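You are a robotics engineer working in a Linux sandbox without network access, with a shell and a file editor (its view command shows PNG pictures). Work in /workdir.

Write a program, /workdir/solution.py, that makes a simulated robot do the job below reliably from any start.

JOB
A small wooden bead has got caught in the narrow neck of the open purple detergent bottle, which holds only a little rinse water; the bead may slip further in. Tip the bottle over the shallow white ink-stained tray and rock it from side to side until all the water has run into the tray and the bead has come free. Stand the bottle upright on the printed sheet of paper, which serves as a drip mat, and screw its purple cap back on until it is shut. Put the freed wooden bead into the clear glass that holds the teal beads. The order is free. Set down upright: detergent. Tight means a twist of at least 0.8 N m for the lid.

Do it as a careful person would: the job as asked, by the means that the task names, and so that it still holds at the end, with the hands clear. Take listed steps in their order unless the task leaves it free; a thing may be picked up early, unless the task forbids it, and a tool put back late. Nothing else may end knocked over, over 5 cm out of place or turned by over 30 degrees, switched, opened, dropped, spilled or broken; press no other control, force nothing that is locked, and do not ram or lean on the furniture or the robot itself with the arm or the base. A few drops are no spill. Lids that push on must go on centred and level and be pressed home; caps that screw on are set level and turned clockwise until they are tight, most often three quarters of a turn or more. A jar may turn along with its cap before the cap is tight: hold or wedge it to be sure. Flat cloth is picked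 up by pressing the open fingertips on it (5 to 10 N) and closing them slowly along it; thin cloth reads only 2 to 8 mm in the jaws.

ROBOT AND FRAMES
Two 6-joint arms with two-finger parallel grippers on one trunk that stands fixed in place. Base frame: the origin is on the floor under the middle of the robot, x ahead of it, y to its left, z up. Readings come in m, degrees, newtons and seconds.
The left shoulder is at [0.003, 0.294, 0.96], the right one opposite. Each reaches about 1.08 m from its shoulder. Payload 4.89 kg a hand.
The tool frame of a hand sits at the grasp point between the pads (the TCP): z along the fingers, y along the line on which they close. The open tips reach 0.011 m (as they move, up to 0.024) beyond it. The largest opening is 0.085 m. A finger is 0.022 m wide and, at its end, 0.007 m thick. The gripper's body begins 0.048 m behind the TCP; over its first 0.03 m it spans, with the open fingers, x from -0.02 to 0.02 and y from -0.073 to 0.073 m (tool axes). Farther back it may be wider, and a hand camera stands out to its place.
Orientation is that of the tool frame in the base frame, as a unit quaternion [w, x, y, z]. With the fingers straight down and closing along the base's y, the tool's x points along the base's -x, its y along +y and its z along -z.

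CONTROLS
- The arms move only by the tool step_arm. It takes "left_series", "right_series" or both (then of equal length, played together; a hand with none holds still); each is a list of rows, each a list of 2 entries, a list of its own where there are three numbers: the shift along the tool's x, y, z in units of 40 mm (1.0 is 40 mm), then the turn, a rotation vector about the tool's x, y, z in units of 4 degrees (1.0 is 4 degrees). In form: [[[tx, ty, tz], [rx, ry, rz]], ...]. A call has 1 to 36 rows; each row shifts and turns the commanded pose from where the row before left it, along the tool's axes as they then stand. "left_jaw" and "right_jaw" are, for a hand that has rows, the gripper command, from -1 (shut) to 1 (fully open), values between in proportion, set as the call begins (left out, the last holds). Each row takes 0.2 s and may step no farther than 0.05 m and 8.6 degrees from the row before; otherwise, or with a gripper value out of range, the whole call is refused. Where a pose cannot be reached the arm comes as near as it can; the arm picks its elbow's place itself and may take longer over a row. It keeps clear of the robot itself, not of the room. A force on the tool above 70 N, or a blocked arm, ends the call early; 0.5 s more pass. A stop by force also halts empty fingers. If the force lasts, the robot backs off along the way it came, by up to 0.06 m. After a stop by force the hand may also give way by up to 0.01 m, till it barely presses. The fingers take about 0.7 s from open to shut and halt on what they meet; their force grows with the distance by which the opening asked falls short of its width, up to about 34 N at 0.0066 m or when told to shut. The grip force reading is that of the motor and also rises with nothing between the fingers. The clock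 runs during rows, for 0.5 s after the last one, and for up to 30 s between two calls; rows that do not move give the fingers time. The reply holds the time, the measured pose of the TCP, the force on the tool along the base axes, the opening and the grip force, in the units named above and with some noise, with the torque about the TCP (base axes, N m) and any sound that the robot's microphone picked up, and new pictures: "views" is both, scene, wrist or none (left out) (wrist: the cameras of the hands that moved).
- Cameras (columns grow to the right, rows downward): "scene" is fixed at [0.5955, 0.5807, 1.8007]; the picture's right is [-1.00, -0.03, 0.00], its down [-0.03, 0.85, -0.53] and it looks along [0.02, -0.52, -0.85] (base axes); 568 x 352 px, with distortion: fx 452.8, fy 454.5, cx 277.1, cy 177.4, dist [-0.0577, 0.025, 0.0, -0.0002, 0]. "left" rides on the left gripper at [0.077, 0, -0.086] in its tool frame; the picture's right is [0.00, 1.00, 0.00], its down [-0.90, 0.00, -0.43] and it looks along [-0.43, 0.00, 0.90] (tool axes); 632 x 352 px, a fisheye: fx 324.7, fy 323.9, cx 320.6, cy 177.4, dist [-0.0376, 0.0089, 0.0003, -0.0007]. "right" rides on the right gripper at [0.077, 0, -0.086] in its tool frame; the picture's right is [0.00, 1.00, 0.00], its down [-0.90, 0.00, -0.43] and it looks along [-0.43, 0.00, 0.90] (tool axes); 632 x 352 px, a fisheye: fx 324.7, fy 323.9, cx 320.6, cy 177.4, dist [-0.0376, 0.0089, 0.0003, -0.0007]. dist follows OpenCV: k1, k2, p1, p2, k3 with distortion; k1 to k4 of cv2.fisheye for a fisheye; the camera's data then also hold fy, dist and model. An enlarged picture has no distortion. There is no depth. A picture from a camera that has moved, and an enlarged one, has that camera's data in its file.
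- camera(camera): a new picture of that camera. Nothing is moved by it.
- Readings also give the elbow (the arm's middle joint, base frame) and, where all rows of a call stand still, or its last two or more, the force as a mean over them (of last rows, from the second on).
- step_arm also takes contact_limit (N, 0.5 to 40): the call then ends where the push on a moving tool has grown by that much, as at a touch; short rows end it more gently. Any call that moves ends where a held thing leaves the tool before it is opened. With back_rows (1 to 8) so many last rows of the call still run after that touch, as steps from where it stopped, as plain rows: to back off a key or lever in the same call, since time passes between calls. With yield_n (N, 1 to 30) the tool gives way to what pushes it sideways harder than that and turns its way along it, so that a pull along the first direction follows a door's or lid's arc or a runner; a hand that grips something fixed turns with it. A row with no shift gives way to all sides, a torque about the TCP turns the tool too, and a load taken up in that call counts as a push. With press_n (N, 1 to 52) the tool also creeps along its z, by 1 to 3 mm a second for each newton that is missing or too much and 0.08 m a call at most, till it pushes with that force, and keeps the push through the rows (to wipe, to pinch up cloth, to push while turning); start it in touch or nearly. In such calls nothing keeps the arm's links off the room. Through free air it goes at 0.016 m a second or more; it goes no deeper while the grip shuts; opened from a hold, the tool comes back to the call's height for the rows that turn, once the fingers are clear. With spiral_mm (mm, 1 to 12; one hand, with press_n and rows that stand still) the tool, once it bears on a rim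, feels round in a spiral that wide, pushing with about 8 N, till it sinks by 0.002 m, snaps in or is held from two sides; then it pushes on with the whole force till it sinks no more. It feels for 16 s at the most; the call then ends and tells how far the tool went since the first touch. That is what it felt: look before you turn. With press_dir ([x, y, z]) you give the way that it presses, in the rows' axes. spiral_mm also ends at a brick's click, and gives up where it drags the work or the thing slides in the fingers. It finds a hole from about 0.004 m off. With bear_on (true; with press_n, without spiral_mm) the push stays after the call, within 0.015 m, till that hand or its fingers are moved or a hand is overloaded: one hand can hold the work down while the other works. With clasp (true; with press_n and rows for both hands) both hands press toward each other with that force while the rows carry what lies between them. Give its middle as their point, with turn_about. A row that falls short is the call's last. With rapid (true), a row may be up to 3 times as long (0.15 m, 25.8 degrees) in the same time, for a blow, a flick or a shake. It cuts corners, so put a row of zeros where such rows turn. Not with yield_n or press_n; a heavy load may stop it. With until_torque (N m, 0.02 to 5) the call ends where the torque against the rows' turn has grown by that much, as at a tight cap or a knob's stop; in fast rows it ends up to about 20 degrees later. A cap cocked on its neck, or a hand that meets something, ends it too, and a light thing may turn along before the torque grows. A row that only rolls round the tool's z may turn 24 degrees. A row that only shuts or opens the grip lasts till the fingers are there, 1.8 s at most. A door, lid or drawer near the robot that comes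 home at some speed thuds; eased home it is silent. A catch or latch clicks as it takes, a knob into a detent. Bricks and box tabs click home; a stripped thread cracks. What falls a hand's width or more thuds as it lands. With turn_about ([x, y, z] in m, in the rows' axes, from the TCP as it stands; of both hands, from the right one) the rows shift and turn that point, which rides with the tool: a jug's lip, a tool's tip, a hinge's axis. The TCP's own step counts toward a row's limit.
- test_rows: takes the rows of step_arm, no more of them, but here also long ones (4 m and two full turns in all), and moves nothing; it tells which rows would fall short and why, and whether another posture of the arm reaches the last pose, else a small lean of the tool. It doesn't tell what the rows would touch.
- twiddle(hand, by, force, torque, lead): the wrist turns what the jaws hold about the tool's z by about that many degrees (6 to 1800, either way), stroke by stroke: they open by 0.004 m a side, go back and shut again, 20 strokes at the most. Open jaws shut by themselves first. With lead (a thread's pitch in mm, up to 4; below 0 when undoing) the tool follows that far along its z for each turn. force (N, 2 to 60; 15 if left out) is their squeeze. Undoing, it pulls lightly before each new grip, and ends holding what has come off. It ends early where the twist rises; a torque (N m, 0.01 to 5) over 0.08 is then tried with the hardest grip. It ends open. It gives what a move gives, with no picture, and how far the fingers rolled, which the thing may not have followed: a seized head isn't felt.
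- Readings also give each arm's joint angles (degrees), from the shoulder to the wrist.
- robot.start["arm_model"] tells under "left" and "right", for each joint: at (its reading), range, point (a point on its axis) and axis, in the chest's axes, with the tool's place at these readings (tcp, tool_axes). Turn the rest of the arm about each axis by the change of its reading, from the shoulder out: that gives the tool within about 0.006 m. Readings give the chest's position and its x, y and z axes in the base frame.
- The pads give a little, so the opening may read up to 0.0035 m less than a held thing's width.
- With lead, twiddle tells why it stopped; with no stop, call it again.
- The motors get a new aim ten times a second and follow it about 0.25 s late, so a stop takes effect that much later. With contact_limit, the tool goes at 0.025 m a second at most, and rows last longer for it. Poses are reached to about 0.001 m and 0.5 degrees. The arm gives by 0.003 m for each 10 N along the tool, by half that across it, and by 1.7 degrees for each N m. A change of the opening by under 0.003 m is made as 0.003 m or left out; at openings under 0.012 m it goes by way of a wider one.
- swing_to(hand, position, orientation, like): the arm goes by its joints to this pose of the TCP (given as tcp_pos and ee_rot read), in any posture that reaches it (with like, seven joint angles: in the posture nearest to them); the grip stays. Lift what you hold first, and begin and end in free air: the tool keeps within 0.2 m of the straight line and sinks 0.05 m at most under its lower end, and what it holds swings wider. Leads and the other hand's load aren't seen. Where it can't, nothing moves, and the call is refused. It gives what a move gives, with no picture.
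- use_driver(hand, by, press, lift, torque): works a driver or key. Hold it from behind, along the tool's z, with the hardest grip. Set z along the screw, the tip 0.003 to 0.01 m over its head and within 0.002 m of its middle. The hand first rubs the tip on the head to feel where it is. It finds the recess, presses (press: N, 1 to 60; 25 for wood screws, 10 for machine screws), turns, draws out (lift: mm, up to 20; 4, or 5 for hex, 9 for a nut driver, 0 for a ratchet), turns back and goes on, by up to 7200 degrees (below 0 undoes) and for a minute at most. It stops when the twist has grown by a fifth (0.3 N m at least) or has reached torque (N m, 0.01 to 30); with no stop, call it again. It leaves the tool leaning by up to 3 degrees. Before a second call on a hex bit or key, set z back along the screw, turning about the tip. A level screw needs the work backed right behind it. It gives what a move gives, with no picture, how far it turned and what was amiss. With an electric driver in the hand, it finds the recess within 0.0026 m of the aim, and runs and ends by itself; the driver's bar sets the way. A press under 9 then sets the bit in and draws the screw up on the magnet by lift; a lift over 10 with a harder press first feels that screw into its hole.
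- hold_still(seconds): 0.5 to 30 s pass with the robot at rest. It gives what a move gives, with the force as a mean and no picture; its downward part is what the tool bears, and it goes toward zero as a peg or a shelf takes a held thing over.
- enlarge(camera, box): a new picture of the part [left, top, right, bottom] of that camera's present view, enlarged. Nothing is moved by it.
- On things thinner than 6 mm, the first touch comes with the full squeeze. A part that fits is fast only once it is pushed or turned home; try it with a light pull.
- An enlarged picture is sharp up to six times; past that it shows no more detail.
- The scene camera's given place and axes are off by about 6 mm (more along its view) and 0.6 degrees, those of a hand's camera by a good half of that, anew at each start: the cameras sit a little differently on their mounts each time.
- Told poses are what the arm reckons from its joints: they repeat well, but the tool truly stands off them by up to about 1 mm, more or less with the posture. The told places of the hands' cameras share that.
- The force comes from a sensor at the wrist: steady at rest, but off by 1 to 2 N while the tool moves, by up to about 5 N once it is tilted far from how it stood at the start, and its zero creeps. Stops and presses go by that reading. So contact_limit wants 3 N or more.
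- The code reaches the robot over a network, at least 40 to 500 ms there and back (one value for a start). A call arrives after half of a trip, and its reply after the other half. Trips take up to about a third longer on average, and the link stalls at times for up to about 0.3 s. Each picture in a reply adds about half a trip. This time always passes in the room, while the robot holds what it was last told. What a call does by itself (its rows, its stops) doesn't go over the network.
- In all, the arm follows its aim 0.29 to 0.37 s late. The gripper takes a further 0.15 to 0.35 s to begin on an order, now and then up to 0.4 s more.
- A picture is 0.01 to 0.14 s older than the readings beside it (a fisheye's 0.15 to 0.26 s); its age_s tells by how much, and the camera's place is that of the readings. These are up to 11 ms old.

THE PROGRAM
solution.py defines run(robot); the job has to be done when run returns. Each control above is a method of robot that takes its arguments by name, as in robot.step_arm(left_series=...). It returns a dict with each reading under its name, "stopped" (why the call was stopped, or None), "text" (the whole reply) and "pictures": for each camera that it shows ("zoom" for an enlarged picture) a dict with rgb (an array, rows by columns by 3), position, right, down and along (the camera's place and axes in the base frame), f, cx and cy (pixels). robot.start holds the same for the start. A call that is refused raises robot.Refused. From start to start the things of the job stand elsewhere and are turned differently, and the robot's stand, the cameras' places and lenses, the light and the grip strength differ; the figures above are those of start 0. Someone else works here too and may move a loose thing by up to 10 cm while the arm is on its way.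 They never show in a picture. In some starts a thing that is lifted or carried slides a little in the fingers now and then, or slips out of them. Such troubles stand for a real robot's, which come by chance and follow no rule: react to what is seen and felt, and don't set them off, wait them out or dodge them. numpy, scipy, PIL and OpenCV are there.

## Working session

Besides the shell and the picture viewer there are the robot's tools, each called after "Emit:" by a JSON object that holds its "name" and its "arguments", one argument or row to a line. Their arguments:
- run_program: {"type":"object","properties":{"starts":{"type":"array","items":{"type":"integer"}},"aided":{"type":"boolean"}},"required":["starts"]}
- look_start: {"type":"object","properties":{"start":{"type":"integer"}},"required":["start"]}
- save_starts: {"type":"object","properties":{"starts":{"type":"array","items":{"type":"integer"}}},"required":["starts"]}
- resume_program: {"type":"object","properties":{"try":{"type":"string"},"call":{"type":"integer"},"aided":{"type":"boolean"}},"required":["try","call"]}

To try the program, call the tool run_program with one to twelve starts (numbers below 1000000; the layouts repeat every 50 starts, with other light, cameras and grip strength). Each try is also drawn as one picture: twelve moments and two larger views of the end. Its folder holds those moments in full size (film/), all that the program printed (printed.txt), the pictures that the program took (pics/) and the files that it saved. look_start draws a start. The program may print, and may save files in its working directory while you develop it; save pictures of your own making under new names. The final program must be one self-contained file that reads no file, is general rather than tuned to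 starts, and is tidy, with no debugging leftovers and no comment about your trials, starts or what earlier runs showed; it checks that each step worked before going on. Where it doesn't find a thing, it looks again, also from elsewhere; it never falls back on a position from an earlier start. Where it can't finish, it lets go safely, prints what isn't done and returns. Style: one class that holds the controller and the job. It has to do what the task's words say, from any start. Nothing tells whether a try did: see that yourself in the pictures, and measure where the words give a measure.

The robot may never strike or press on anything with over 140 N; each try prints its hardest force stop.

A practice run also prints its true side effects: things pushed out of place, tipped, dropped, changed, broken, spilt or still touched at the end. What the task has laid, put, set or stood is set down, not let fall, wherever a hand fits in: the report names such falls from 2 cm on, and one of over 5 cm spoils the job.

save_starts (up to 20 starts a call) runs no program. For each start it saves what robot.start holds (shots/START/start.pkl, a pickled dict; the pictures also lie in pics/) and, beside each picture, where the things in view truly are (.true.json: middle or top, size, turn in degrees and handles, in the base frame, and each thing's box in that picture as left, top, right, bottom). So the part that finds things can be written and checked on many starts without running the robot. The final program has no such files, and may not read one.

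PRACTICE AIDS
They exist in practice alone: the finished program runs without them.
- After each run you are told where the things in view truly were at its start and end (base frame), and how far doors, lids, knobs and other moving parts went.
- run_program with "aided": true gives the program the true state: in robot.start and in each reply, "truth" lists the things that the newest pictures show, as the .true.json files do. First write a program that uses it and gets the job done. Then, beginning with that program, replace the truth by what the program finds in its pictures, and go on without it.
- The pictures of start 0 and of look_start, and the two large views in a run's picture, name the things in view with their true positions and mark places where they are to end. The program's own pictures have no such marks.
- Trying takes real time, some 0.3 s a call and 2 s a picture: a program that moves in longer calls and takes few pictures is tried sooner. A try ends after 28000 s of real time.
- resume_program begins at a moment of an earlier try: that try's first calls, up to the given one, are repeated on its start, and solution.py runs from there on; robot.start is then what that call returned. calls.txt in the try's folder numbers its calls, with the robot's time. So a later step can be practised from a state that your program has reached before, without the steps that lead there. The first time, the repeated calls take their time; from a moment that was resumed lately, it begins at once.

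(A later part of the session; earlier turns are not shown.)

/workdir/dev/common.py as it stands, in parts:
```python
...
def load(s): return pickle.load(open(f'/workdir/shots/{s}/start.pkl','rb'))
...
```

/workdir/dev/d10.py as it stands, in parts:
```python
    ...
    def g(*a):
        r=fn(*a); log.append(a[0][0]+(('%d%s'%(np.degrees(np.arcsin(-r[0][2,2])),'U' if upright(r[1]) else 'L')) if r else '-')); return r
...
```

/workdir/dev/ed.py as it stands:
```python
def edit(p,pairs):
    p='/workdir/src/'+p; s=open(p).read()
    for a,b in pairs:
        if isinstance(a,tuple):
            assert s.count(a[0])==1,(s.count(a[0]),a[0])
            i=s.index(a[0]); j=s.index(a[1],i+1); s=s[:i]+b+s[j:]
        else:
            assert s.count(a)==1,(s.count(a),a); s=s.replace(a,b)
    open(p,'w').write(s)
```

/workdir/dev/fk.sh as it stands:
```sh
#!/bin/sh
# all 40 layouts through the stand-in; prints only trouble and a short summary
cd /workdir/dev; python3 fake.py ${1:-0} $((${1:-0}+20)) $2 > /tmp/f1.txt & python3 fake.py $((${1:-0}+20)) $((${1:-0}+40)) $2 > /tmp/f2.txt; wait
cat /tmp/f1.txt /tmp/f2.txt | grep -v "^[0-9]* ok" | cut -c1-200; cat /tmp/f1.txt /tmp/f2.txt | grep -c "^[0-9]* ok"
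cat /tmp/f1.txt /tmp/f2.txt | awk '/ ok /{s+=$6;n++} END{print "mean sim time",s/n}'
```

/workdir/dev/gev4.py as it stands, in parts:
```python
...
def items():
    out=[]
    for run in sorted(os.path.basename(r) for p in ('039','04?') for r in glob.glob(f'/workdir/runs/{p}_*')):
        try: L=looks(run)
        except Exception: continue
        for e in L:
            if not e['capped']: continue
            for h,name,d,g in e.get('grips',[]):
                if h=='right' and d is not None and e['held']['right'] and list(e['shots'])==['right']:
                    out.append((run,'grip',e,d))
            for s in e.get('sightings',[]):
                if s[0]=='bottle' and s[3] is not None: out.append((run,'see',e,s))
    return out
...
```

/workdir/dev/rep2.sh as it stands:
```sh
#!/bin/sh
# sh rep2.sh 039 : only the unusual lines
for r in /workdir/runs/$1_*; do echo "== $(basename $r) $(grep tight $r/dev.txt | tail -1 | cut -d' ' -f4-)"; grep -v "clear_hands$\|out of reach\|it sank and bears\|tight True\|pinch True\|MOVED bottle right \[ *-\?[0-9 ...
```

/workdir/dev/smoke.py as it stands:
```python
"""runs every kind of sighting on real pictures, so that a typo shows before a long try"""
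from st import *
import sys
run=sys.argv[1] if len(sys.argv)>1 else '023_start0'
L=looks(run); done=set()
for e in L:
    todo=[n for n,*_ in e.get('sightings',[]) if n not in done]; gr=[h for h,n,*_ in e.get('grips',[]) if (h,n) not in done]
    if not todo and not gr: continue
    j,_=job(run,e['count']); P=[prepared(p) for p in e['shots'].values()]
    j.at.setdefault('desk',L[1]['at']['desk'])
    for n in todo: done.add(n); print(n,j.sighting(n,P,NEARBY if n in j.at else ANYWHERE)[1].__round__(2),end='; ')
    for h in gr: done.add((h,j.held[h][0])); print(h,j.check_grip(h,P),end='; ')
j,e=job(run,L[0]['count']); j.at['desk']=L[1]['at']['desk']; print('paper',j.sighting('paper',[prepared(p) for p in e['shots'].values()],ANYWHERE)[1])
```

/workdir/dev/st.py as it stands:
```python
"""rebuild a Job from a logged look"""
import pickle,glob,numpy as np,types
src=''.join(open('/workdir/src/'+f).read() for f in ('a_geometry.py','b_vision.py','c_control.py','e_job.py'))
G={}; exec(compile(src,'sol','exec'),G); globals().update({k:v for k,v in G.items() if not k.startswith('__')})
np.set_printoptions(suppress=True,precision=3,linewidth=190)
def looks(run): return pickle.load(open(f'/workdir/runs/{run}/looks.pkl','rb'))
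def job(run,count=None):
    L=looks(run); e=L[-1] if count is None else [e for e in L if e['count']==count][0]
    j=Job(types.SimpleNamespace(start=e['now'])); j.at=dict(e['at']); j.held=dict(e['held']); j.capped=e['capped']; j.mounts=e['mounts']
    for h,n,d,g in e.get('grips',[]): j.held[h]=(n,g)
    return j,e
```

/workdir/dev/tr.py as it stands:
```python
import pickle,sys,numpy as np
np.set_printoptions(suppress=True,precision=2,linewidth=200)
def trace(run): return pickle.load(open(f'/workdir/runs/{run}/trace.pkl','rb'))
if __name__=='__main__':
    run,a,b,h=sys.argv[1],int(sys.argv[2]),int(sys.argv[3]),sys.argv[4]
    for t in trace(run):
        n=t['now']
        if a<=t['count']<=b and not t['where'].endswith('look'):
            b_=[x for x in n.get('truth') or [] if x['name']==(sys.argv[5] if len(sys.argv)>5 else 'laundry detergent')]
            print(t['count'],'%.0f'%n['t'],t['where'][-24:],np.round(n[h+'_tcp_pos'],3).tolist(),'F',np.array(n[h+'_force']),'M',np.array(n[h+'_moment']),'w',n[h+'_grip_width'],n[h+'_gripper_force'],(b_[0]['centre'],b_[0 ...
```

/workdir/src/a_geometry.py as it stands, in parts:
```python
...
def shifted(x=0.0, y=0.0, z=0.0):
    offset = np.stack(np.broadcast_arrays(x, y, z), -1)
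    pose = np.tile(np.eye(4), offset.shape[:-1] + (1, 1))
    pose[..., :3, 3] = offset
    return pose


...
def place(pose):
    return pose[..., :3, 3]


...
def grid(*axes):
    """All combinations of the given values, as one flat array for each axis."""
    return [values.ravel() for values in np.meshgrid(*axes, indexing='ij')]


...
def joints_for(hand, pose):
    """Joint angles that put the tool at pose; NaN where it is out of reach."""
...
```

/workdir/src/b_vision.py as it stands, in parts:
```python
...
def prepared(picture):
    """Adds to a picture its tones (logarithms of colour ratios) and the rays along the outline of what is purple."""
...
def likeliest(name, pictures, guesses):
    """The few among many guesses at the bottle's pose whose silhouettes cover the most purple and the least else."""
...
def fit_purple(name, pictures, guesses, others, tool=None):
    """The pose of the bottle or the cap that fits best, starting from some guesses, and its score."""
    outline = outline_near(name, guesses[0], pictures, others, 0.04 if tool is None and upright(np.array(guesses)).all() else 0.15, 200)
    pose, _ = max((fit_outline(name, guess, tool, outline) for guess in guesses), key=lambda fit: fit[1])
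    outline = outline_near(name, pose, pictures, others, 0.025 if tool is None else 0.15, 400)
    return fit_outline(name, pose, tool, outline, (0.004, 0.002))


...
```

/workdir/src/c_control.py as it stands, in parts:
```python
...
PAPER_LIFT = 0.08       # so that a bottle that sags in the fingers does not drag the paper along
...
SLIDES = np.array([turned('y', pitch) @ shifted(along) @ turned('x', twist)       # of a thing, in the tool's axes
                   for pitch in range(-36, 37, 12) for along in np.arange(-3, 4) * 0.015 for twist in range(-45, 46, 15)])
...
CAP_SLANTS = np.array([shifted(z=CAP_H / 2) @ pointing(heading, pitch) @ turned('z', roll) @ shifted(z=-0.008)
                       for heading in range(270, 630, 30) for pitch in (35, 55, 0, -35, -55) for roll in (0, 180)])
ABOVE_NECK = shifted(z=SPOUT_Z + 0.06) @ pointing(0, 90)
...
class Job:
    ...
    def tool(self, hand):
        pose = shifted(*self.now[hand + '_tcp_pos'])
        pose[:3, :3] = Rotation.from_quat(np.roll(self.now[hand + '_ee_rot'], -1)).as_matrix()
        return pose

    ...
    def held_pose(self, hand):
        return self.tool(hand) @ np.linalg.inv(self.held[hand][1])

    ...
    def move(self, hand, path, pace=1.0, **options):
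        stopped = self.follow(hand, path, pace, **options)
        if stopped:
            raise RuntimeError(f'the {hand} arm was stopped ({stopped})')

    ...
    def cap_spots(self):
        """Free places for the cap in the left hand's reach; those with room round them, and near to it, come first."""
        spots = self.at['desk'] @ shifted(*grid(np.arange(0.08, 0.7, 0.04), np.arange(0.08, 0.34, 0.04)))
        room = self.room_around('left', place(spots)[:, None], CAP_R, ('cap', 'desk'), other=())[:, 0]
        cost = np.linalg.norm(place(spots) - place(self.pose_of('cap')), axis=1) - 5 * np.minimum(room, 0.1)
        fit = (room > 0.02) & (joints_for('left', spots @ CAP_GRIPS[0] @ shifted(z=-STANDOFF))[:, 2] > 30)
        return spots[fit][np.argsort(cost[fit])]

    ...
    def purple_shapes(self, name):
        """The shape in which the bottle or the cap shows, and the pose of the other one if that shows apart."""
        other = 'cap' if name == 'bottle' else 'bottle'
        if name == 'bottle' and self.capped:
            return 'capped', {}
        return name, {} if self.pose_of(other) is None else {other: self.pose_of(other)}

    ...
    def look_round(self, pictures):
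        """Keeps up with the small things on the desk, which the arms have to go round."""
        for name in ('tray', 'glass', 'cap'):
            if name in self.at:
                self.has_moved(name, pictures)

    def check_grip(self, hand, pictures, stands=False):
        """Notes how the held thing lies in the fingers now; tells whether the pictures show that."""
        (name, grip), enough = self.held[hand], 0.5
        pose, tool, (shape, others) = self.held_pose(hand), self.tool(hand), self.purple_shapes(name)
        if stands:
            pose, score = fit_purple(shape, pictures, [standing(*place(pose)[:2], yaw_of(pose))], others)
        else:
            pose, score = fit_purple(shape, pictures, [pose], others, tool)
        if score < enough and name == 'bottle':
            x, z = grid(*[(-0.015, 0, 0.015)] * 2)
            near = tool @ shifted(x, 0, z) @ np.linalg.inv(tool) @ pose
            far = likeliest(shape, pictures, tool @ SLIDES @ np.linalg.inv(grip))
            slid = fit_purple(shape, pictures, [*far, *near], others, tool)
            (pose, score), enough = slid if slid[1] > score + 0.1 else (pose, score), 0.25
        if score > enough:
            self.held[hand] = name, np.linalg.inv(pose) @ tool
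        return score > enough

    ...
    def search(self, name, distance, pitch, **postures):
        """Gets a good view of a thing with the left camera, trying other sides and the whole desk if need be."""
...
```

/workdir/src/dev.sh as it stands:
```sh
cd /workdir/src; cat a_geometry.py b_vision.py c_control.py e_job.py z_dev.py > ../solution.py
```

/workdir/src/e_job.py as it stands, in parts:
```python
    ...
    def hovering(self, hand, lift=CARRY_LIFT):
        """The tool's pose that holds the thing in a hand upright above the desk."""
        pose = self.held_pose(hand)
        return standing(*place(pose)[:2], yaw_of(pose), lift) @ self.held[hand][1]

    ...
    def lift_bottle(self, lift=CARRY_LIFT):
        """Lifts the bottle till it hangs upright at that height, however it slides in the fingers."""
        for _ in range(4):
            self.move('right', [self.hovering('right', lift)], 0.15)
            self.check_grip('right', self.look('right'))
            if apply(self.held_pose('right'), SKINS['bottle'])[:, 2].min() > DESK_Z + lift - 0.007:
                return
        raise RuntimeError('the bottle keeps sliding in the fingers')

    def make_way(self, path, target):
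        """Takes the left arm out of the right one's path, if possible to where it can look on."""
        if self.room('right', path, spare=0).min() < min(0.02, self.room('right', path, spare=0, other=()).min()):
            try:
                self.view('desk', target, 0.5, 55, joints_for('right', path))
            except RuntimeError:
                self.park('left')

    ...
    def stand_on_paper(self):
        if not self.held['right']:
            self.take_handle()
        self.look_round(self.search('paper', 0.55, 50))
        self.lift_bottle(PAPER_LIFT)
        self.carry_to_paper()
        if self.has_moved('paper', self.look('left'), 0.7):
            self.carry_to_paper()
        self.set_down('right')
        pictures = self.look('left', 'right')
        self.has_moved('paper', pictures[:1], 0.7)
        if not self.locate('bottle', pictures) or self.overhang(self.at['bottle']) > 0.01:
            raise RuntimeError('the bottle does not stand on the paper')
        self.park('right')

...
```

```bash
cd /workdir/dev; python3 - <<'E'
from ed import edit
edit('e_job.py',[
("""            self.move('right', [self.hovering('right', lift)], 0.15)
""","""            goal = self.hovering('right', lift)
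            self.make_way(goal[None], place(goal))
            self.move('right', [goal], 0.15)
"""),
("""        self.look_round(self.search('paper', 0.55, 50))
""","""        lifted = joints_for('right', self.hovering('right', PAPER_LIFT)[None])
        self.look_round(self.search('paper', 0.55, 50, other=lifted))
"""),
])
E
export OMP_NUM_THREADS=1 OPENBLAS_NUM_THREADS=1; sh fk.sh; python3 fall.py bottle 40 pour | tail -3; cd ..; sh src/dev.sh; cd dev; python3 smoke.py
```

```text
40
mean sim time 316.65
(27, 'no way to move the bottle', ['lH-', 'rH-', 'l-', 'r-'], 'a0.25 b0.35 dir129 up0', 0, 13)
39 of 40 cpu 8 lH-,rH-,l55 lH24 lH24 lH5 lH24 lH24 lH24 lH-,rH-,l55 lH-,rH-,l55 lH24 lH-,rH-,l35 lH-,rH-,l17 lH24 lH24 lH24 lH24 lH24 lH24 lH-,rH-,l55 lH-,rH-,l35 lH24 lH24 lH24 lH24 lH24 lH24 lH24 lH24 lH-,rH-,l55 lH24 lH-,rH-,l35 lH-,rH-,l17 lH24 lH24 lH24 lH24 lH24 lH-,rH-,l55 lH-,rH-,l35
bottle 0.74; cap 0.83; tray 0.55; glass 0.67; right True; bead 0.91; left True; paper 0.6736223
```

Emit:
{"name": "run_program", "arguments": {
  "starts": [50,61,62,63,64,65,66,67,68,77,79,81],
  "aided": true
}}

```text
start 50: the program ran to its end; ended at 314 s after 119 calls; force stops 0; side effects: none; picture: runs/045_start50/film.png
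truly, at the start (base frame, m): laundry detergent middle [0.942, 0.075, 0.881], turned 33.0 degrees; mixing tray middle [0.811, 0.227, 0.748], turned -144.0 degrees; paper sheet middle [1.082, -0.283, 0.74], its own corners [[0.906, -0.293, 0.74], [1.047, -0.456, 0.74], [1.258, -0.273, 0.74], [1.116, -0.11, 0.74]], 100% lying open; wooden bead middle [0.933, 0.069, 0.99], turned -57.0 degrees; bead jar middle [0.484, 0.202, 0.786], turned 44.0 degrees
truly, at the end (base frame, m): laundry detergent middle [0.663, 0.283, 0.881], turned -90.0 degrees; mixing tray middle [0.811, 0.227, 0.748], turned -144.0 degrees; paper sheet middle [1.082, -0.283, 0.74], its own corners [[0.906, -0.293, 0.74], [1.047, -0.456, 0.74], [1.258, -0.273, 0.74], [1.116, -0.11, 0.74]], 100% lying open; bead jar middle [0.484, 0.202, 0.786], turned 44.0 degrees; cassette tape middle [0.368, 0.537, 0.765], turned -33.0 degrees
Trouble in screwing the cap on: the left arm was stopped (stopped in row 12 (left hand): the held thing left the tool; the commanded pose is now the measured one).
Trouble in screwing the cap on: the cap lies out of reach.
Trouble in screwing the cap on: the cap lies out of reach.
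Trouble in screwing the cap on: the cap lies out of reach.
Trouble in screwing the cap on: the cap lies out of reach.
Not done: screwing the cap on; standing the bottle on the paper; putting the bead into the glass; taking the hands away.

start 61: the program ran to its end; ended at 418 s after 157 calls; force stops 0; side effects: none; picture: runs/045_start61/film.png
truly, at the start (base frame, m): laundry detergent middle [0.906, 0.036, 0.881], turned 121.0 degrees; mixing tray middle [0.523, 0.19, 0.748], turned 116.0 degrees; paper sheet middle [1.011, -0.212, 0.74], its own corners [[0.835, -0.222, 0.74], [0.977, -0.385, 0.74], [1.187, -0.202, 0.74], [1.046, -0.039, 0.74]], 100% lying open; wooden bead middle [0.911, 0.027, 0.99], turned 31.0 degrees; bead jar middle [0.491, 0.386, 0.786], turned 20.0 degrees
truly, at the end (base frame, m): laundry detergent middle [1.014, -0.214, 0.882], turned -140.0 degrees; mixing tray middle [0.523, 0.19, 0.748], turned 116.0 degrees; paper sheet middle [1.011, -0.212, 0.74], its own corners [[0.835, -0.222, 0.74], [0.977, -0.385, 0.74], [1.188, -0.202, 0.74], [1.046, -0.039, 0.74]], 100% lying open; wooden bead middle [0.486, 0.407, 0.767], turned -78.0 degrees; bead jar middle [0.491, 0.386, 0.786], turned 20.0 degrees

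start 62: the program ran to its end; ended at 495 s after 183 calls; force stops 0; side effects: none; picture: runs/045_start62/film.png
truly, at the start (base frame, m): laundry detergent middle [0.859, 0.04, 0.881], turned 74.0 degrees; mixing tray middle [0.643, 0.416, 0.748], turned 137.0 degrees; paper sheet middle [1.011, -0.212, 0.74], its own corners [[0.835, -0.222, 0.74], [0.977, -0.385, 0.74], [1.187, -0.202, 0.74], [1.046, -0.039, 0.74]], 100% lying open; wooden bead middle [0.856, 0.031, 0.99], turned -16.0 degrees; bead jar middle [0.485, 0.376, 0.786], turned -127.0 degrees
truly, at the end (base frame, m): laundry detergent middle [1.003, -0.221, 0.882], turned -136.0 degrees; mixing tray middle [0.643, 0.417, 0.748], turned 137.0 degrees; paper sheet middle [1.013, -0.211, 0.74], its own corners [[0.837, -0.224, 0.74], [0.981, -0.385, 0.74], [1.189, -0.199, 0.74], [1.045, -0.038, 0.74]], 100% lying open; wooden bead middle [0.483, 0.374, 0.766], turned -43.0 degrees; bead jar middle [0.485, 0.376, 0.786], turned -127.0 degrees
Trouble in emptying the bottle into the tray: the bottle has slid in the fingers.

start 63: the program ran to its end; ended at 418 s after 172 calls; force stops 0; side effects: none; picture: runs/045_start63/film.png
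truly, at the start (base frame, m): laundry detergent middle [0.984, 0.08, 0.881], turned 33.0 degrees; mixing tray middle [0.824, 0.166, 0.748], turned -143.0 degrees; paper sheet middle [1.082, -0.212, 0.74], its own corners [[0.906, -0.222, 0.74], [1.048, -0.385, 0.74], [1.258, -0.202, 0.74], [1.116, -0.039, 0.74]], 100% lying open; wooden bead middle [0.976, 0.074, 0.99], turned -57.0 degrees; bead jar middle [0.741, 0.35, 0.786], turned -53.0 degrees
truly, at the end (base frame, m): laundry detergent middle [1.078, -0.209, 0.882], turned -150.0 degrees; mixing tray middle [0.824, 0.166, 0.748], turned -143.0 degrees; paper sheet middle [1.083, -0.211, 0.74], its own corners [[0.907, -0.221, 0.74], [1.048, -0.384, 0.74], [1.259, -0.201, 0.74], [1.117, -0.038, 0.74]], 100% lying open; wooden bead middle [0.735, 0.342, 0.766], turned 154.0 degrees; bead jar middle [0.741, 0.35, 0.786], turned -53.0 degrees

start 64: the program ran to its end; ended at 346 s after 148 calls; force stops 0; side effects: none; picture: runs/045_start64/film.png
truly, at the start (base frame, m): laundry detergent middle [0.834, 0.071, 0.881], turned 153.0 degrees; mixing tray middle [0.447, 0.258, 0.748], turned 24.0 degrees; paper sheet middle [1.011, -0.212, 0.74], its own corners [[0.835, -0.222, 0.74], [0.977, -0.385, 0.74], [1.187, -0.202, 0.74], [1.046, -0.039, 0.74]], 100% lying open; wooden bead middle [0.843, 0.067, 0.99], turned 63.0 degrees; bead jar middle [0.591, 0.335, 0.786], turned 126.0 degrees
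truly, at the end (base frame, m): laundry detergent middle [0.998, -0.224, 0.882], turned -139.0 degrees; mixing tray middle [0.447, 0.258, 0.748], turned 24.0 degrees; paper sheet middle [1.01, -0.213, 0.74], its own corners [[0.834, -0.223, 0.74], [0.976, -0.386, 0.74], [1.186, -0.202, 0.74], [1.045, -0.039, 0.74]], 100% lying open; wooden bead middle [0.596, 0.358, 0.766], turned 148.0 degrees; bead jar middle [0.591, 0.335, 0.786], turned 126.0 degrees

start 65: the program ran to its end; ended at 408 s after 152 calls; force stops 0; side effects: none; picture: runs/045_start65/film.png
truly, at the start (base frame, m): laundry detergent middle [0.829, -0.116, 0.881], turned 49.0 degrees; mixing tray middle [0.673, 0.222, 0.748], turned 174.0 degrees; paper sheet middle [1.011, -0.212, 0.74], its own corners [[0.835, -0.222, 0.74], [0.977, -0.385, 0.74], [1.187, -0.202, 0.74], [1.046, -0.039, 0.74]], 100% lying open; wooden bead middle [0.822, -0.123, 0.99], turned -41.0 degrees; bead jar middle [0.44, 0.189, 0.786], turned 49.0 degrees
truly, at the end (base frame, m): laundry detergent middle [1.013, -0.211, 0.882], turned -139.0 degrees; mixing tray middle [0.673, 0.222, 0.748], turned 174.0 degrees; paper sheet middle [1.011, -0.212, 0.74], its own corners [[0.835, -0.222, 0.74], [0.976, -0.385, 0.74], [1.187, -0.202, 0.74], [1.045, -0.039, 0.74]], 100% lying open; wooden bead middle [0.427, 0.204, 0.766], turned 98.0 degrees; bead jar middle [0.44, 0.189, 0.786], turned 49.0 degrees

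start 66: the program ran to its end; ended at 399 s after 167 calls; force stops 0; side effects: none; picture: runs/045_start66/film.png
truly, at the start (base frame, m): laundry detergent middle [0.804, -0.118, 0.881], turned 110.0 degrees; mixing tray middle [0.728, 0.14, 0.748], turned 127.0 degrees; paper sheet middle [1.011, -0.212, 0.74], its own corners [[0.835, -0.222, 0.74], [0.977, -0.385, 0.74], [1.187, -0.202, 0.74], [1.046, -0.039, 0.74]], 100% lying open; wooden bead middle [0.807, -0.127, 0.99], turned 20.0 degrees; bead jar middle [0.646, 0.333, 0.786], turned 20.0 degrees
truly, at the end (base frame, m): laundry detergent middle [1.014, -0.213, 0.882], turned -141.0 degrees; mixing tray middle [0.728, 0.14, 0.748], turned 127.0 degrees; paper sheet middle [1.011, -0.212, 0.74], its own corners [[0.835, -0.222, 0.74], [0.977, -0.385, 0.74], [1.188, -0.201, 0.74], [1.046, -0.039, 0.74]], 100% lying open; wooden bead middle [0.66, 0.333, 0.767], turned 11.0 degrees; bead jar middle [0.646, 0.333, 0.786], turned 20.0 degrees

start 67: the program ran to its end; ended at 333 s after 137 calls; force stops 0; side effects: none; picture: runs/045_start67/film.png
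truly, at the start (base frame, m): laundry detergent middle [0.854, -0.116, 0.881], turned -134.0 degrees; mixing tray middle [0.665, 0.366, 0.748], turned -100.0 degrees; paper sheet middle [1.011, -0.212, 0.74], its own corners [[0.835, -0.222, 0.74], [0.977, -0.385, 0.74], [1.187, -0.202, 0.74], [1.046, -0.039, 0.74]], 100% lying open; wooden bead middle [0.861, -0.109, 0.99], turned 136.0 degrees; bead jar middle [0.463, 0.411, 0.786], turned 127.0 degrees
truly, at the end (base frame, m): laundry detergent middle [1.005, -0.22, 0.882], turned -141.0 degrees; mixing tray middle [0.665, 0.366, 0.748], turned -100.0 degrees; paper sheet middle [1.011, -0.213, 0.74], its own corners [[0.834, -0.221, 0.74], [0.974, -0.386, 0.74], [1.187, -0.205, 0.74], [1.047, -0.04, 0.74]], 100% lying open; wooden bead middle [0.469, 0.417, 0.765], turned -29.0 degrees; bead jar middle [0.463, 0.411, 0.786], turned 127.0 degrees

start 68: the program ran to its end; ended at 337 s after 136 calls; force stops 0; side effects: none; picture: runs/045_start68/film.png
truly, at the start (base frame, m): laundry detergent middle [0.931, 0.069, 0.881], turned -126.0 degrees; mixing tray middle [0.581, 0.11, 0.748], turned -165.0 degrees; paper sheet middle [1.011, -0.212, 0.74], its own corners [[0.835, -0.222, 0.74], [0.977, -0.385, 0.74], [1.187, -0.202, 0.74], [1.046, -0.039, 0.74]], 100% lying open; wooden bead middle [0.936, 0.077, 0.99], turned 144.0 degrees; bead jar middle [0.473, 0.262, 0.786], turned 155.0 degrees
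truly, at the end (base frame, m): laundry detergent middle [1.011, -0.211, 0.882], turned -140.0 degrees; mixing tray middle [0.581, 0.11, 0.748], turned -165.0 degrees; paper sheet middle [1.011, -0.212, 0.74], its own corners [[0.835, -0.222, 0.74], [0.976, -0.385, 0.74], [1.187, -0.203, 0.74], [1.046, -0.039, 0.74]], 100% lying open; wooden bead middle [0.465, 0.261, 0.768], turned -120.0 degrees; bead jar middle [0.473, 0.262, 0.786], turned 155.0 degrees

start 77: the program ran to its end; ended at 580 s after 208 calls; force stops 0; side effects: none; picture: runs/045_start77/film.png
truly, at the start (base frame, m): laundry detergent middle [0.923, 0.062, 0.881], turned -72.0 degrees; mixing tray middle [0.625, 0.39, 0.748], turned -108.0 degrees; paper sheet middle [1.011, -0.212, 0.74], its own corners [[0.835, -0.222, 0.74], [0.977, -0.385, 0.74], [1.187, -0.202, 0.74], [1.046, -0.039, 0.74]], 100% lying open; wooden bead middle [0.92, 0.072, 0.99], turned -162.0 degrees; bead jar middle [0.524, 0.248, 0.786], turned -102.0 degrees
truly, at the end (base frame, m): laundry detergent middle [1.01, -0.219, 0.882], turned -139.0 degrees; mixing tray middle [0.625, 0.39, 0.748], turned -108.0 degrees; paper sheet middle [1.013, -0.212, 0.74], its own corners [[0.837, -0.222, 0.74], [0.979, -0.385, 0.74], [1.189, -0.201, 0.74], [1.047, -0.039, 0.74]], 100% lying open; wooden bead middle [0.517, 0.245, 0.766], turned -66.0 degrees; bead jar middle [0.524, 0.248, 0.786], turned -102.0 degrees
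Trouble in screwing the cap on: the cap did not go on the neck.

start 79: the program ran to its end; ended at 377 s after 152 calls; force stops 0; side effects: none; picture: runs/045_start79/film.png
truly, at the start (base frame, m): laundry detergent middle [0.951, 0.168, 0.881], turned -55.0 degrees; mixing tray middle [0.675, 0.445, 0.748], turned 154.0 degrees; paper sheet middle [1.047, -0.177, 0.74], its own corners [[0.87, -0.187, 0.74], [1.012, -0.35, 0.74], [1.223, -0.167, 0.74], [1.081, -0.004, 0.74]], 100% lying open; wooden bead middle [0.945, 0.176, 0.99], turned -145.0 degrees; bead jar middle [0.5, 0.276, 0.786], turned -119.0 degrees
truly, at the end (base frame, m): laundry detergent middle [1.04, -0.185, 0.882], turned -139.0 degrees; mixing tray middle [0.675, 0.445, 0.748], turned 154.0 degrees; paper sheet middle [1.046, -0.177, 0.74], its own corners [[0.87, -0.187, 0.74], [1.011, -0.35, 0.74], [1.222, -0.167, 0.74], [1.081, -0.004, 0.74]], 100% lying open; wooden bead middle [0.494, 0.274, 0.766], turned -127.0 degrees; bead jar middle [0.5, 0.276, 0.786], turned -119.0 degrees

start 81: the program ran to its end; ended at 406 s after 179 calls; force stops 0; side effects: none; picture: runs/045_start81/film.png
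truly, at the start (base frame, m): laundry detergent middle [0.827, 0.153, 0.881], turned -92.0 degrees; mixing tray middle [0.544, 0.138, 0.748], turned -85.0 degrees; paper sheet middle [1.011, -0.212, 0.74], its own corners [[0.835, -0.222, 0.74], [0.977, -0.385, 0.74], [1.187, -0.202, 0.74], [1.046, -0.039, 0.74]], 100% lying open; wooden bead middle [0.828, 0.163, 0.99], turned 178.0 degrees; bead jar middle [0.461, 0.26, 0.786], turned -131.0 degrees
truly, at the end (base frame, m): laundry detergent middle [0.999, -0.227, 0.882], turned -140.0 degrees; mixing tray middle [0.544, 0.138, 0.748], turned -86.0 degrees; paper sheet middle [1.013, -0.212, 0.74], its own corners [[0.837, -0.224, 0.74], [0.981, -0.385, 0.74], [1.189, -0.199, 0.74], [1.046, -0.038, 0.74]], 100% lying open; wooden bead middle [0.454, 0.263, 0.766], turned -81.0 degrees; bead jar middle [0.461, 0.26, 0.786], turned -131.0 degrees
Trouble in emptying the bottle into the tray: the bottle has slid in the fingers.
```

```bash
cd /workdir/dev; sh rep2.sh 045 30 | cut -c1-160; python3 tr.py 045_start50 72 100 left lid | cut -c1-170
```

```text
== 045_start50 
[34 88s] MOVED bottle right [-19.  -1. -18.] tilt 0 empty_bottle/lift_bottle
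[66 172s] MOVED bottle right [-10.  -0.  -7.] tilt 12 empty_bottle/stand_bottle/carry_to_any
[86 216s] TEXT cap_bottle/lift_cap ['stopped in row 12 (left hand): the held thing left the tool; the commanded pose is now the measured one
[86 216s] MOVED cap left [-120.  -12.  101.] tilt 90 cap_bottle/lift_cap
[87 218s] MOVED cap left [-230.  -38.    1.] tilt 90 cap_bottle/lift_cap
[93 236s] MISS cap 0
== 045_start61 True -102 1.04 0.2463 spirals 1
[12 29s] OFF bottle [1. 4. 1.] 11 0.59
[14 35s] OFF glass [ 9. -4.  0.] 0 0.56
== 045_start62 True -98 0.99 0.2461 spirals 0
[33 88s] OFF cap [-11.  -6.   0.] 0 0.52
[34 92s] MOVED bottle right [-21.  -0. -14.] tilt 0 empty_bottle/lift_bottle
[83 218s] TEXT empty_bottle/pour/tip ['heard: thud']
[99 274s] MOVED bottle right [-15. -11.   4.] tilt 0 empty_bottle/stand_bottle/carry_to_any
== 045_start63 True -103 1.04 0.2479 spirals 0
[4 6s] OFF glass [6. 7. 0.] 0 0.8
== 045_start64 True -101 1.08 0.2466 spirals 0
[39 94s] MOVED bottle right [-19.  13. -11.] tilt 0 empty_bottle/pour
[49 117s] MOVED bottle right [  6. -11.   3.] tilt 110 empty_bottle/pour
== 045_start65 True -101 1.07 0.2466 spirals 1
== 045_start66 True -97 1.0 0.2474 spirals 1
[4 6s] MISS cap 0.49
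[6 14s] MISS cap 0.0
[146 356s] pinch False [46. 26.] over 17.9 w 0.0 pitch 90
== 045_start67 True -97 1.02 0.2457 spirals 1
[100 246s] MOVED bottle right [-35.   3.  -9.] tilt 21 stand_on_paper/lift_bottle
[101 246s] GRIP right bottle  [  8.   2. -10.]
== 045_start68 True -98 1.07 0.2467 spirals 1
== 045_start77 True -99 1.07 0.2467 spirals 5
[86 226s] MOVED cap left [ 1.  0. 27.] tilt 4 cap_bottle/bring_cap/go_to_any
[99 255s] GRIP left cap kept [ 1. -1. 27.]
[105 280s] GRIP left cap kept [ 1. -0. 26.]
[111 306s] GRIP left cap kept [ 1. -1. 27.]
[117 331s] GRIP left cap kept [ 1. -1. 27.]
[123 372s] MOVED cap left [ 3.  0. -5.] tilt 11 ar_hands/clear_hands/put_aside/go_to_any
== 045_start79 True -101 0.99 0.2467 spirals 1
[50 122s] TEXT empty_bottle/pour/tip ['heard: thud']
[123 307s] GRIP right bottle  [ 0.  1. 10.]
== 045_start81 True -101 1.1 0.2465 spirals 1
[33 69s] MOVED bottle right [-21.  -1. -14.] tilt 0 empty_bottle/lift_bottle
[35 72s] MOVED bottle right [-10.   0.  -1.] tilt 2 empty_bottle/lift_bottle
72 189 nd_bottle/park/go_to_any [0.811, 0.115, 1.04] F [-0.5  0.   0.4] M [-0.05 -0.1   0.  ] w 0.0853 0.0 ([0.757, -0.092, 0.76], 0)
73 194 le/search/view/go_to_any [0.856, 0.229, 0.888] F [-0.4  0.6  0.8] M [-0.09 -0.11  0.02] w 0.0853 0.1 ([0.757, -0.092, 0.76], 0)
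75 198 le/search/view/go_to_any [0.758, -0.091, 0.962] F [ 0.   0.7 -0.3] M [-0.1  -0.01  0.  ] w 0.0853 0.1 ([0.757, -0.092, 0.76], 0)
77 200 ap/search/view/go_to_any [0.753, -0.09, 0.963] F [-0.1  0.5  0.1] M [-0.08 -0.04  0.  ] w 0.0853 0.0 ([0.757, -0.092, 0.76], 0)
79 202 e_cap/reach_for/set_jaws [0.753, -0.09, 0.963] F [-0.2  0.4  0.1] M [-0.06 -0.05  0.01] w 0.0853 0.0 ([0.757, -0.092, 0.76], 0)
80 204 _cap/reach_for/go_to_any [0.754, -0.091, 0.856] F [-0.5  0.3  0.4] M [-0.06 -0.09  0.01] w 0.0853 0.0 ([0.757, -0.092, 0.76], 0)
82 207 bottle/take_cap/close_on [0.755, -0.092, 0.795] F [-0.2  0.5  0.8] M [-0.08 -0.03  0.01] w 0.0853 0.0 ([0.757, -0.092, 0.76], 0)
83 209 bottle/take_cap/close_on [0.754, -0.092, 0.767] F [-0.2  0.3  1.2] M [-0.04 -0.04  0.01] w 0.0853 0.0 ([0.757, -0.092, 0.76], 0)
84 212 ke_cap/close_on/set_jaws [0.754, -0.092, 0.767] F [-0.2  0.2  1.1] M [-0.03 -0.03  0.01] w 0.058 38.1 ([0.756, -0.092, 0.76], 1)
85 213 cap_bottle/lift_cap [0.754, -0.092, 0.786] F [-0.3  0.4 -0.4] M [-0.06 -0.07 -0.01] w 0.058 37.5 ([0.756, -0.092, 0.78], 0)
86 216 cap_bottle/lift_cap [0.843, -0.004, 0.875] F [-0.3  0.5 -0.1] M [-0.1  -0.06 -0.01] w 0.0304 1.8 ([0.943, -0.075, 0.769], 90)
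87 218 cap_bottle/lift_cap [0.843, -0.004, 0.875] F [ 0.   0.3 -0.3] M [-0.06 -0.04 -0.01] w 0.0 29.3 ([1.123, -0.224, 0.769], 90)
88 221 ar_hands/let_go/set_jaws [0.843, -0.004, 0.875] F [-0.5  0.  -0.6] M [-0.03 -0.1   0.  ] w 0.0853 0.1 ([1.122, -0.223, 0.769], 90)
89 223 hands/clear_hands/let_go [0.842, -0.004, 0.934] F [-0.1 -0.1 -0.1] M [-0.01 -0.03 -0.02] w 0.0853 0.1 ([1.122, -0.223, 0.769], 90)
90 230 ear_hands/park/go_to_any [0.42, 0.36, 1.151] F [0.4 0.7 0.6] M [-0.1   0.03  0.01] w 0.0853 0.0 
91 231 ear_hands/park/go_to_any [0.42, 0.36, 1.151] F [0.2 0.4 0.8] M [-0.06  0.    0.  ] w 0.0853 0.0 
92 236 up/search/view/go_to_any [0.81, 0.073, 1.006] F [-0.3  0.7  0. ] M [-0.07 -0.03  0.02] w 0.0853 0.1 
94 240 up/search/view/go_to_any [0.77, -0.046, 1.008] F [ 0.2  0.4 -0.3] M [-0.06  0.    0.  ] w 0.0853 0.1 
96 244 up/search/view/go_to_any [0.933, -0.172, 0.95] F [-0.3  0.  -0.8] M [-0.01 -0.1   0.04] w 0.0853 0.0 ([1.122, -0.223, 0.769], 90)
98 247 /transfer/park/go_to_any [0.933, -0.172, 0.95] F [ 0.   0.  -0.8] M [-0.01 -0.08  0.02] w 0.0853 0.1 ([1.122, -0.223, 0.769], 90)
99 255 /transfer/park/go_to_any [0.42, 0.36, 1.149] F [-0.5  0.3 -0.1] M [-0.05 -0.09  0.  ] w 0.0853 0.0 
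100 256 ear_hands/park/go_to_any [0.42, 0.36, 1.15] F [ 0.3  0.3 -0.3] M [-0.04  0.03  0.  ] w 0.0853 0.1 
```

View /workdir/runs/045_start50/film.png

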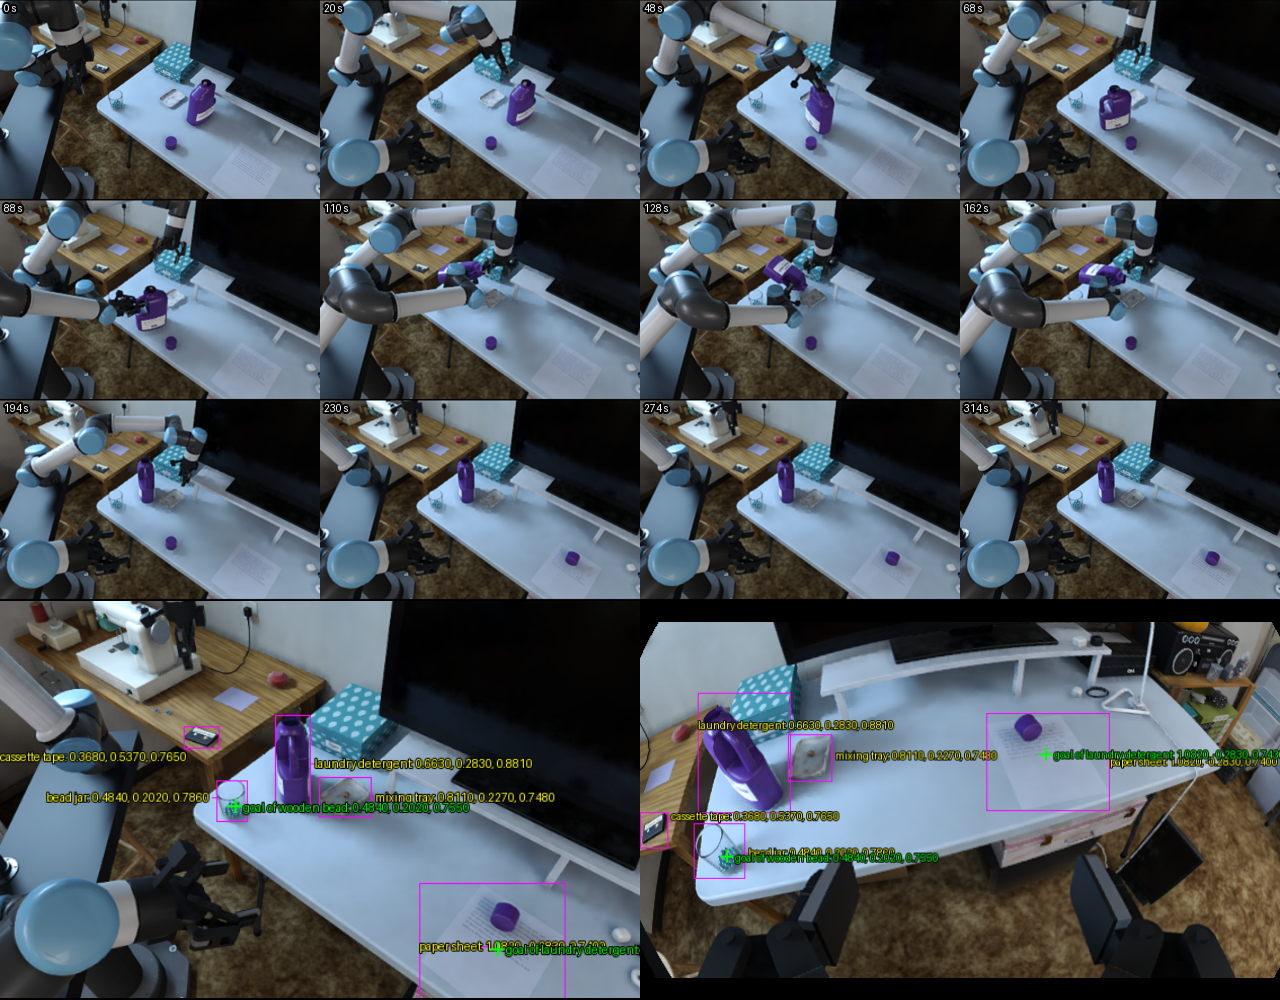

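```bash
cd /workdir/dev; cat d10.py; cat d8.py | head -30; ls -la /tmp/capstates.pkl; python3 - <<'E'
from st import *
import cv2
L=looks('045_start77')
e=[x for x in L if x['count']==99][0]
cv2.imwrite('/tmp/a.png',np.hstack([e['shots']['left']['rgb'],looks('045_start79')[[i for i,x in enumerate(looks('045_start79')) if any(g[1]=='cap' for g in x.get('grips',[]))][0]]['shots']['left']['rgb']])[...,::-1])
E
```

```text
from d8 import *
S=pickle.load(open('/tmp/capstates.pkl','rb'))
def one(n):
    f,j=restore(S[n]); log=[]; t0=time.time(); P=f.P['cap']
    def sight(nm,pictures,reach,old=j.sighting):
        if nm!='cap': return old(nm,pictures,reach)
        Q=f.P['cap']; m=middle_of('cap',Q)
        p=standing(*m[:2]) if abs(Q[2,2])>.7 else standing(*m[:2],np.degrees(np.arctan2(Q[1,2],Q[0,2]))%180+90)@LYING['cap'][0]
        return (p@CAP_FLIP if p[:3,2]@Q[:3,2]<-.5 else p),1
    j.sighting=sight; fn=j.plan_transfer; sb=j.stand_bottle
    def g(*a):
        r=fn(*a); log.append(a[0][0]+(('%d%s'%(np.degrees(np.arcsin(-r[0][2,2])),'U' if upright(r[1]) else 'L')) if r else '-')); return r
    j.plan_transfer=g; j.stand_bottle=lambda *a:(log.append('B'),sb(*a))
    for k in range(2):
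        try: j.clear_hands(); j.stand_up(); res='ok' if upright(f.P['cap']) else 'WRONG'; break
        except RuntimeError as e: res=str(e)
        except Exception as e: res='CRASH '+repr(e)+' '+'/'.join(f.name for f in traceback.extract_tb(e.__traceback__)[1:]); break
    a,b,_=place(np.linalg.inv(f.desk)@P@shifted(z=.02))
    return n,res,','.join(log[:14]),'a%.2f b%.2f'%(a,b),round(time.time()-t0)
if __name__=='__main__':
    with Pool(2) as p: R=p.map(one,[int(a) for a in sys.argv[1:]] or range(60),1)
    for r in R:
        if r[1]!='ok': print(r)
    print(sum(r[1]=='ok' for r in R),'of',len(R),'cpu',max(r[4] for r in R),' '.join('%d:%s'%(r[0],r[2]) for r in R if r[1]=='ok'))
"""why does a fallen cap have no plan"""
from fake import *
import pickle
from multiprocessing import Pool
def setup(n):
    rng=np.random.default_rng(n); f=Fake(n%40); j=Sim(f); j.survey(); j.empty_bottle()
    for h in OTHER: j.park(h)
    while True:
        P=standing(*(place(f.P['cap'])[:2]+rng.normal((.08,.02),.16,2)))@(CAP_FLIP if n%2 else turned('z',rng.uniform(0,360))@LYING['cap'][0])
        if j.over_desk(middle_of('cap',P)[None]).min()>.04 and j.room_around('left',apply(P,SKINS['cap']),0,('cap','desk'),other=()).min()>.003 and j.room_around('left',middle_of('cap',P)[None],.04,('cap','desk'),other=()).min()>0: break
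    f.P['cap']=P; j.at['cap']=P; j.fallen={'cap'}
    return f.__dict__,{k:v for k,v in j.__dict__.items() if k!='robot'}
def restore(state):
    f=Fake.__new__(Fake); f.__dict__.update(state[0]); j=Sim(f); j.__dict__.update(state[1]); return f,j
if __name__=='__main__':
    with Pool(2) as p: S=p.map(setup,range(80),1)
    pickle.dump(S,open('/tmp/capstates.pkl','wb'))
-rw-r--r-- 1 agent agent 372376 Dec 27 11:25 /tmp/capstates.pkl
```

View /tmp/a.png

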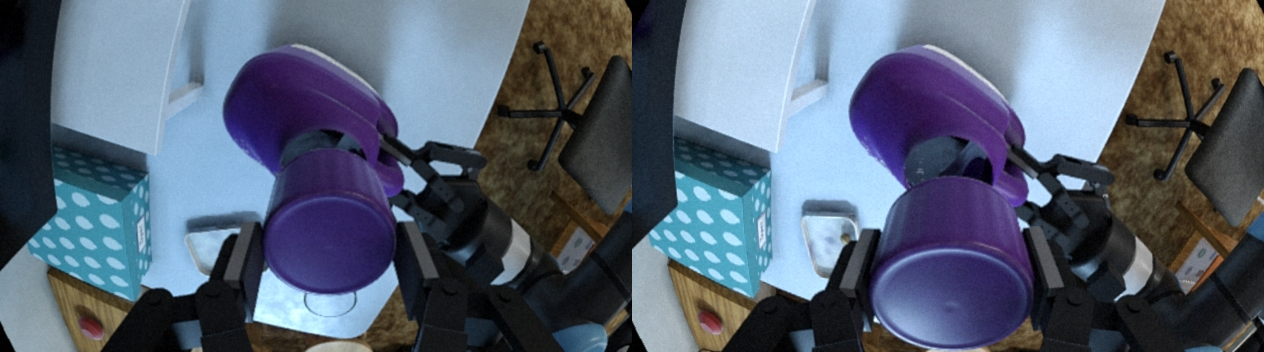

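```bash
cd /workdir/dev; mkdir -p backup/045; cp ../src/*.py backup/045/; python3 - <<'E'
from ed import edit
edit('c_control.py',[
(("        if score < enough and name == 'bottle':","            (pose, score), enough = slid"),
"""        if score < enough:
            x, z = grid((-0.015, 0, 0.015), (-0.015, 0, 0.015) if name == 'bottle' else (0.008, 0.018, 0.028))
            near = tool @ shifted(x, 0, z) @ np.linalg.inv(tool) @ pose
            far = likeliest(shape, pictures, tool @ SLIDES @ np.linalg.inv(grip)) if name == 'bottle' else []
            slid = fit_purple(shape, pictures, [*far, *near], others, tool)
"""),
])
E
cat > gev5.py <<'E'
"""cap in the left hand"""
from st import *
import os,sys
from multiprocessing import Pool
def items():
    out=[]
    for run in sorted(os.path.basename(r) for p in ('039','04?') for r in glob.glob(f'/workdir/runs/{p}_*')):
        try: L=looks(run)
        except Exception: continue
        for e in L:
            for h,name,d,g in e.get('grips',[]):
                if name=='cap' and d is not None: out.append((run,e,d))
    return out
def one(it):
    run,e,d=it
    j=Job(types.SimpleNamespace(start=e['now'])); j.at=dict(e['at']); j.held=dict(e['held']); j.capped=e['capped']
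    P=[prepared(e['shots']['left'])]
    err=lambda p: (1000*(place(p@shifted(z=.02))-e['true']['cap']['centre'])).round()
    a=fit_purple('cap',P,[j.held_pose('left')],j.purple_shapes('cap')[1],j.tool('left'))
    seen=j.check_grip('left',P)
    b=fit_purple('cap',P,[j.held_pose('left')],j.purple_shapes('cap')[1],j.tool('left'))
    return run[2:].replace('_start',':'),e['count'],d.round(),err(j.held_pose('left')),seen,round(float(a[1]),2),round(float(b[1]),2),e['true']['cap']['tilt']
if __name__=='__main__':
    with Pool(2) as p: R=p.map(one,items())
    for r in R:
        if max(np.linalg.norm(r[2]),np.linalg.norm(r[3]))>4 or r[5]<.55: print(*r)
    print(len(R),np.percentile([r[5] for r in R],(0,10,50)))
E
export OMP_NUM_THREADS=1 OPENBLAS_NUM_THREADS=1; time python3 gev5.py; python3 d10.py | cut -c1-200
```

```text
9:114 95 [ 3. -3. -1.] [ 3. -3. -1.] True 0.81 0.81 0
1:124 174 [ 0.  1. -5.] [ 0.  1. -5.] True 0.56 0.57 1
1:129 108 [-0. -1. -4.] [-0. -1. -4.] True 0.54 0.53 0
2:135 99 [ 2. -1. -0.] [ 1. -0. -1.] True 0.46 0.47 1
2:138 98 [-2.  1. -4.] [-2.  1. -4.] True 0.66 0.63 1
5:77 99 [ 1. -1. 27.] [-0.  0. -3.] True 0.43 0.98 0
5:77 105 [ 1. -0. 26.] [-0.  0. -3.] True 0.43 0.99 1
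5:77 111 [ 1. -1. 27.] [ 1. -1. -1.] True 0.43 0.98 0
5:77 117 [ 1. -1. 27.] [-1. -0. -2.] True 0.39 1.0 1
73 [0.39 0.56 0.65]
(3, 'the cap lies out of reach', 'l-,r-,l-,r-', 'a1.08 b0.08', 0)
(18, 'could not stand the cap up', 'l-,r-,B,l-,r-,B,l-,r-,B,l-,r-,B,l-,r-', 'a0.46 b0.16', 24)
(24, 'the cap lies out of reach', 'l-,r-,l-,r-', 'a0.67 b0.33', 1)
(38, 'the cap lies out of reach', 'l-,r-,l-,r-', 'a0.71 b0.32', 1)
(40, 'could not stand the cap up', 'l-,r-,B,l-,r-,B,l-,r-,B,l-,r-,B,l-,r-', 'a0.76 b0.11', 19)
(44, 'the cap lies out of reach', 'l-,r-,l-,r-', 'a0.71 b0.32', 0)
(48, 'the cap lies out of reach', 'l-,r-,l-,r-', 'a0.70 b0.32', 0)
(54, 'the cap lies out of reach', 'l-,r-,l-,r-', 'a0.82 b0.28', 0)
(55, 'the cap lies out of reach', 'l-,r-,l-,r-', 'a0.86 b0.18', 0)
(59, 'the cap lies out of reach', 'l-,r-,l-,r-', 'a0.78 b0.36', 0)
50 of 60 cpu 24 0:l-,r-,B,l-35L,l35U 1:l-,r-,B,l-55L,l35U 2:l35U 4:l0L,l35U 5:l-,r-,B,l-55L,l35U 6:l-35L,l35U 7:l-,r-,B,l-55L,l35U 8:l35U 9:l-55L,l35U 10:l-,r-,B,l-35L,l35U 11:l-35L,l55U 12:l-,r-,B,l3
real	0m23.818s
user	0m36.260s
sys	0m2.776s
```

```bash
cd /workdir/dev; export OMP_NUM_THREADS=1 OPENBLAS_NUM_THREADS=1; cp ../src/c_control.py /tmp/c0.py; cp ../src/e_job.py /tmp/e0.py
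python3 - <<'E'
import pickle
from fake import *
from st import job
S=pickle.load(open('/tmp/capstates.pkl','rb'))
print(len(S))
j,e=job('045_start50',97); print(j.at['cap'].round(2), place(np.linalg.inv(j.at['desk'])@j.at['cap']))
E
sed -i 's/for pitch in (35, 55, 0, -35, -55)/for pitch in (35, 55, 20, 0, -20, -35, -55)/' ../src/c_control.py; python3 d10.py | cut -c1-120
```

```text
80
[[ 0.82 -0.   -0.57  1.13]
 [-0.57 -0.   -0.82 -0.21]
 [-0.    1.   -0.01  0.77]
 [ 0.    0.    0.    1.  ]] [0.862 0.249 0.029]
(3, 'the cap lies out of reach', 'l-,r-,l-,r-', 'a1.08 b0.08', 0)
(18, 'could not stand the cap up', 'l-,r-,B,l-,r-,B,l-,r-,B,l-,r-,B,l-,r-', 'a0.46 b0.16', 30)
(24, 'the cap lies out of reach', 'l-,r-,l-,r-', 'a0.67 b0.33', 0)
(38, 'could not stand the cap up', 'l-,r-,B,l-,r-,B,l-,r-,B,l-,r-,B,l-,r-', 'a0.71 b0.32', 26)
(40, 'could not stand the cap up', 'l-,r-,B,l-,r-,B,l-,r-,B,l-,r-,B,l-,r-', 'a0.76 b0.11', 23)
(44, 'the cap lies out of reach', 'l-,r-,l-,r-', 'a0.71 b0.32', 0)
(48, 'the cap lies out of reach', 'l-,r-,l-,r-', 'a0.70 b0.32', 0)
(54, 'the cap lies out of reach', 'l-,r-,l-,r-', 'a0.82 b0.28', 1)
(55, 'the cap lies out of reach', 'l-,r-,l-,r-', 'a0.86 b0.18', 0)
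(59, 'the cap lies out of reach', 'l-,r-,l-,r-', 'a0.78 b0.36', 0)
50 of 60 cpu 30 0:l-20L,l35U 1:l-,r-,B,l-55L,l35U 2:l35U 4:l0L,l35U 5:l-,r-,B,l-55L,l35U 6:l-35L,l35U 7:l-,r-,B,l-55L,l3
```

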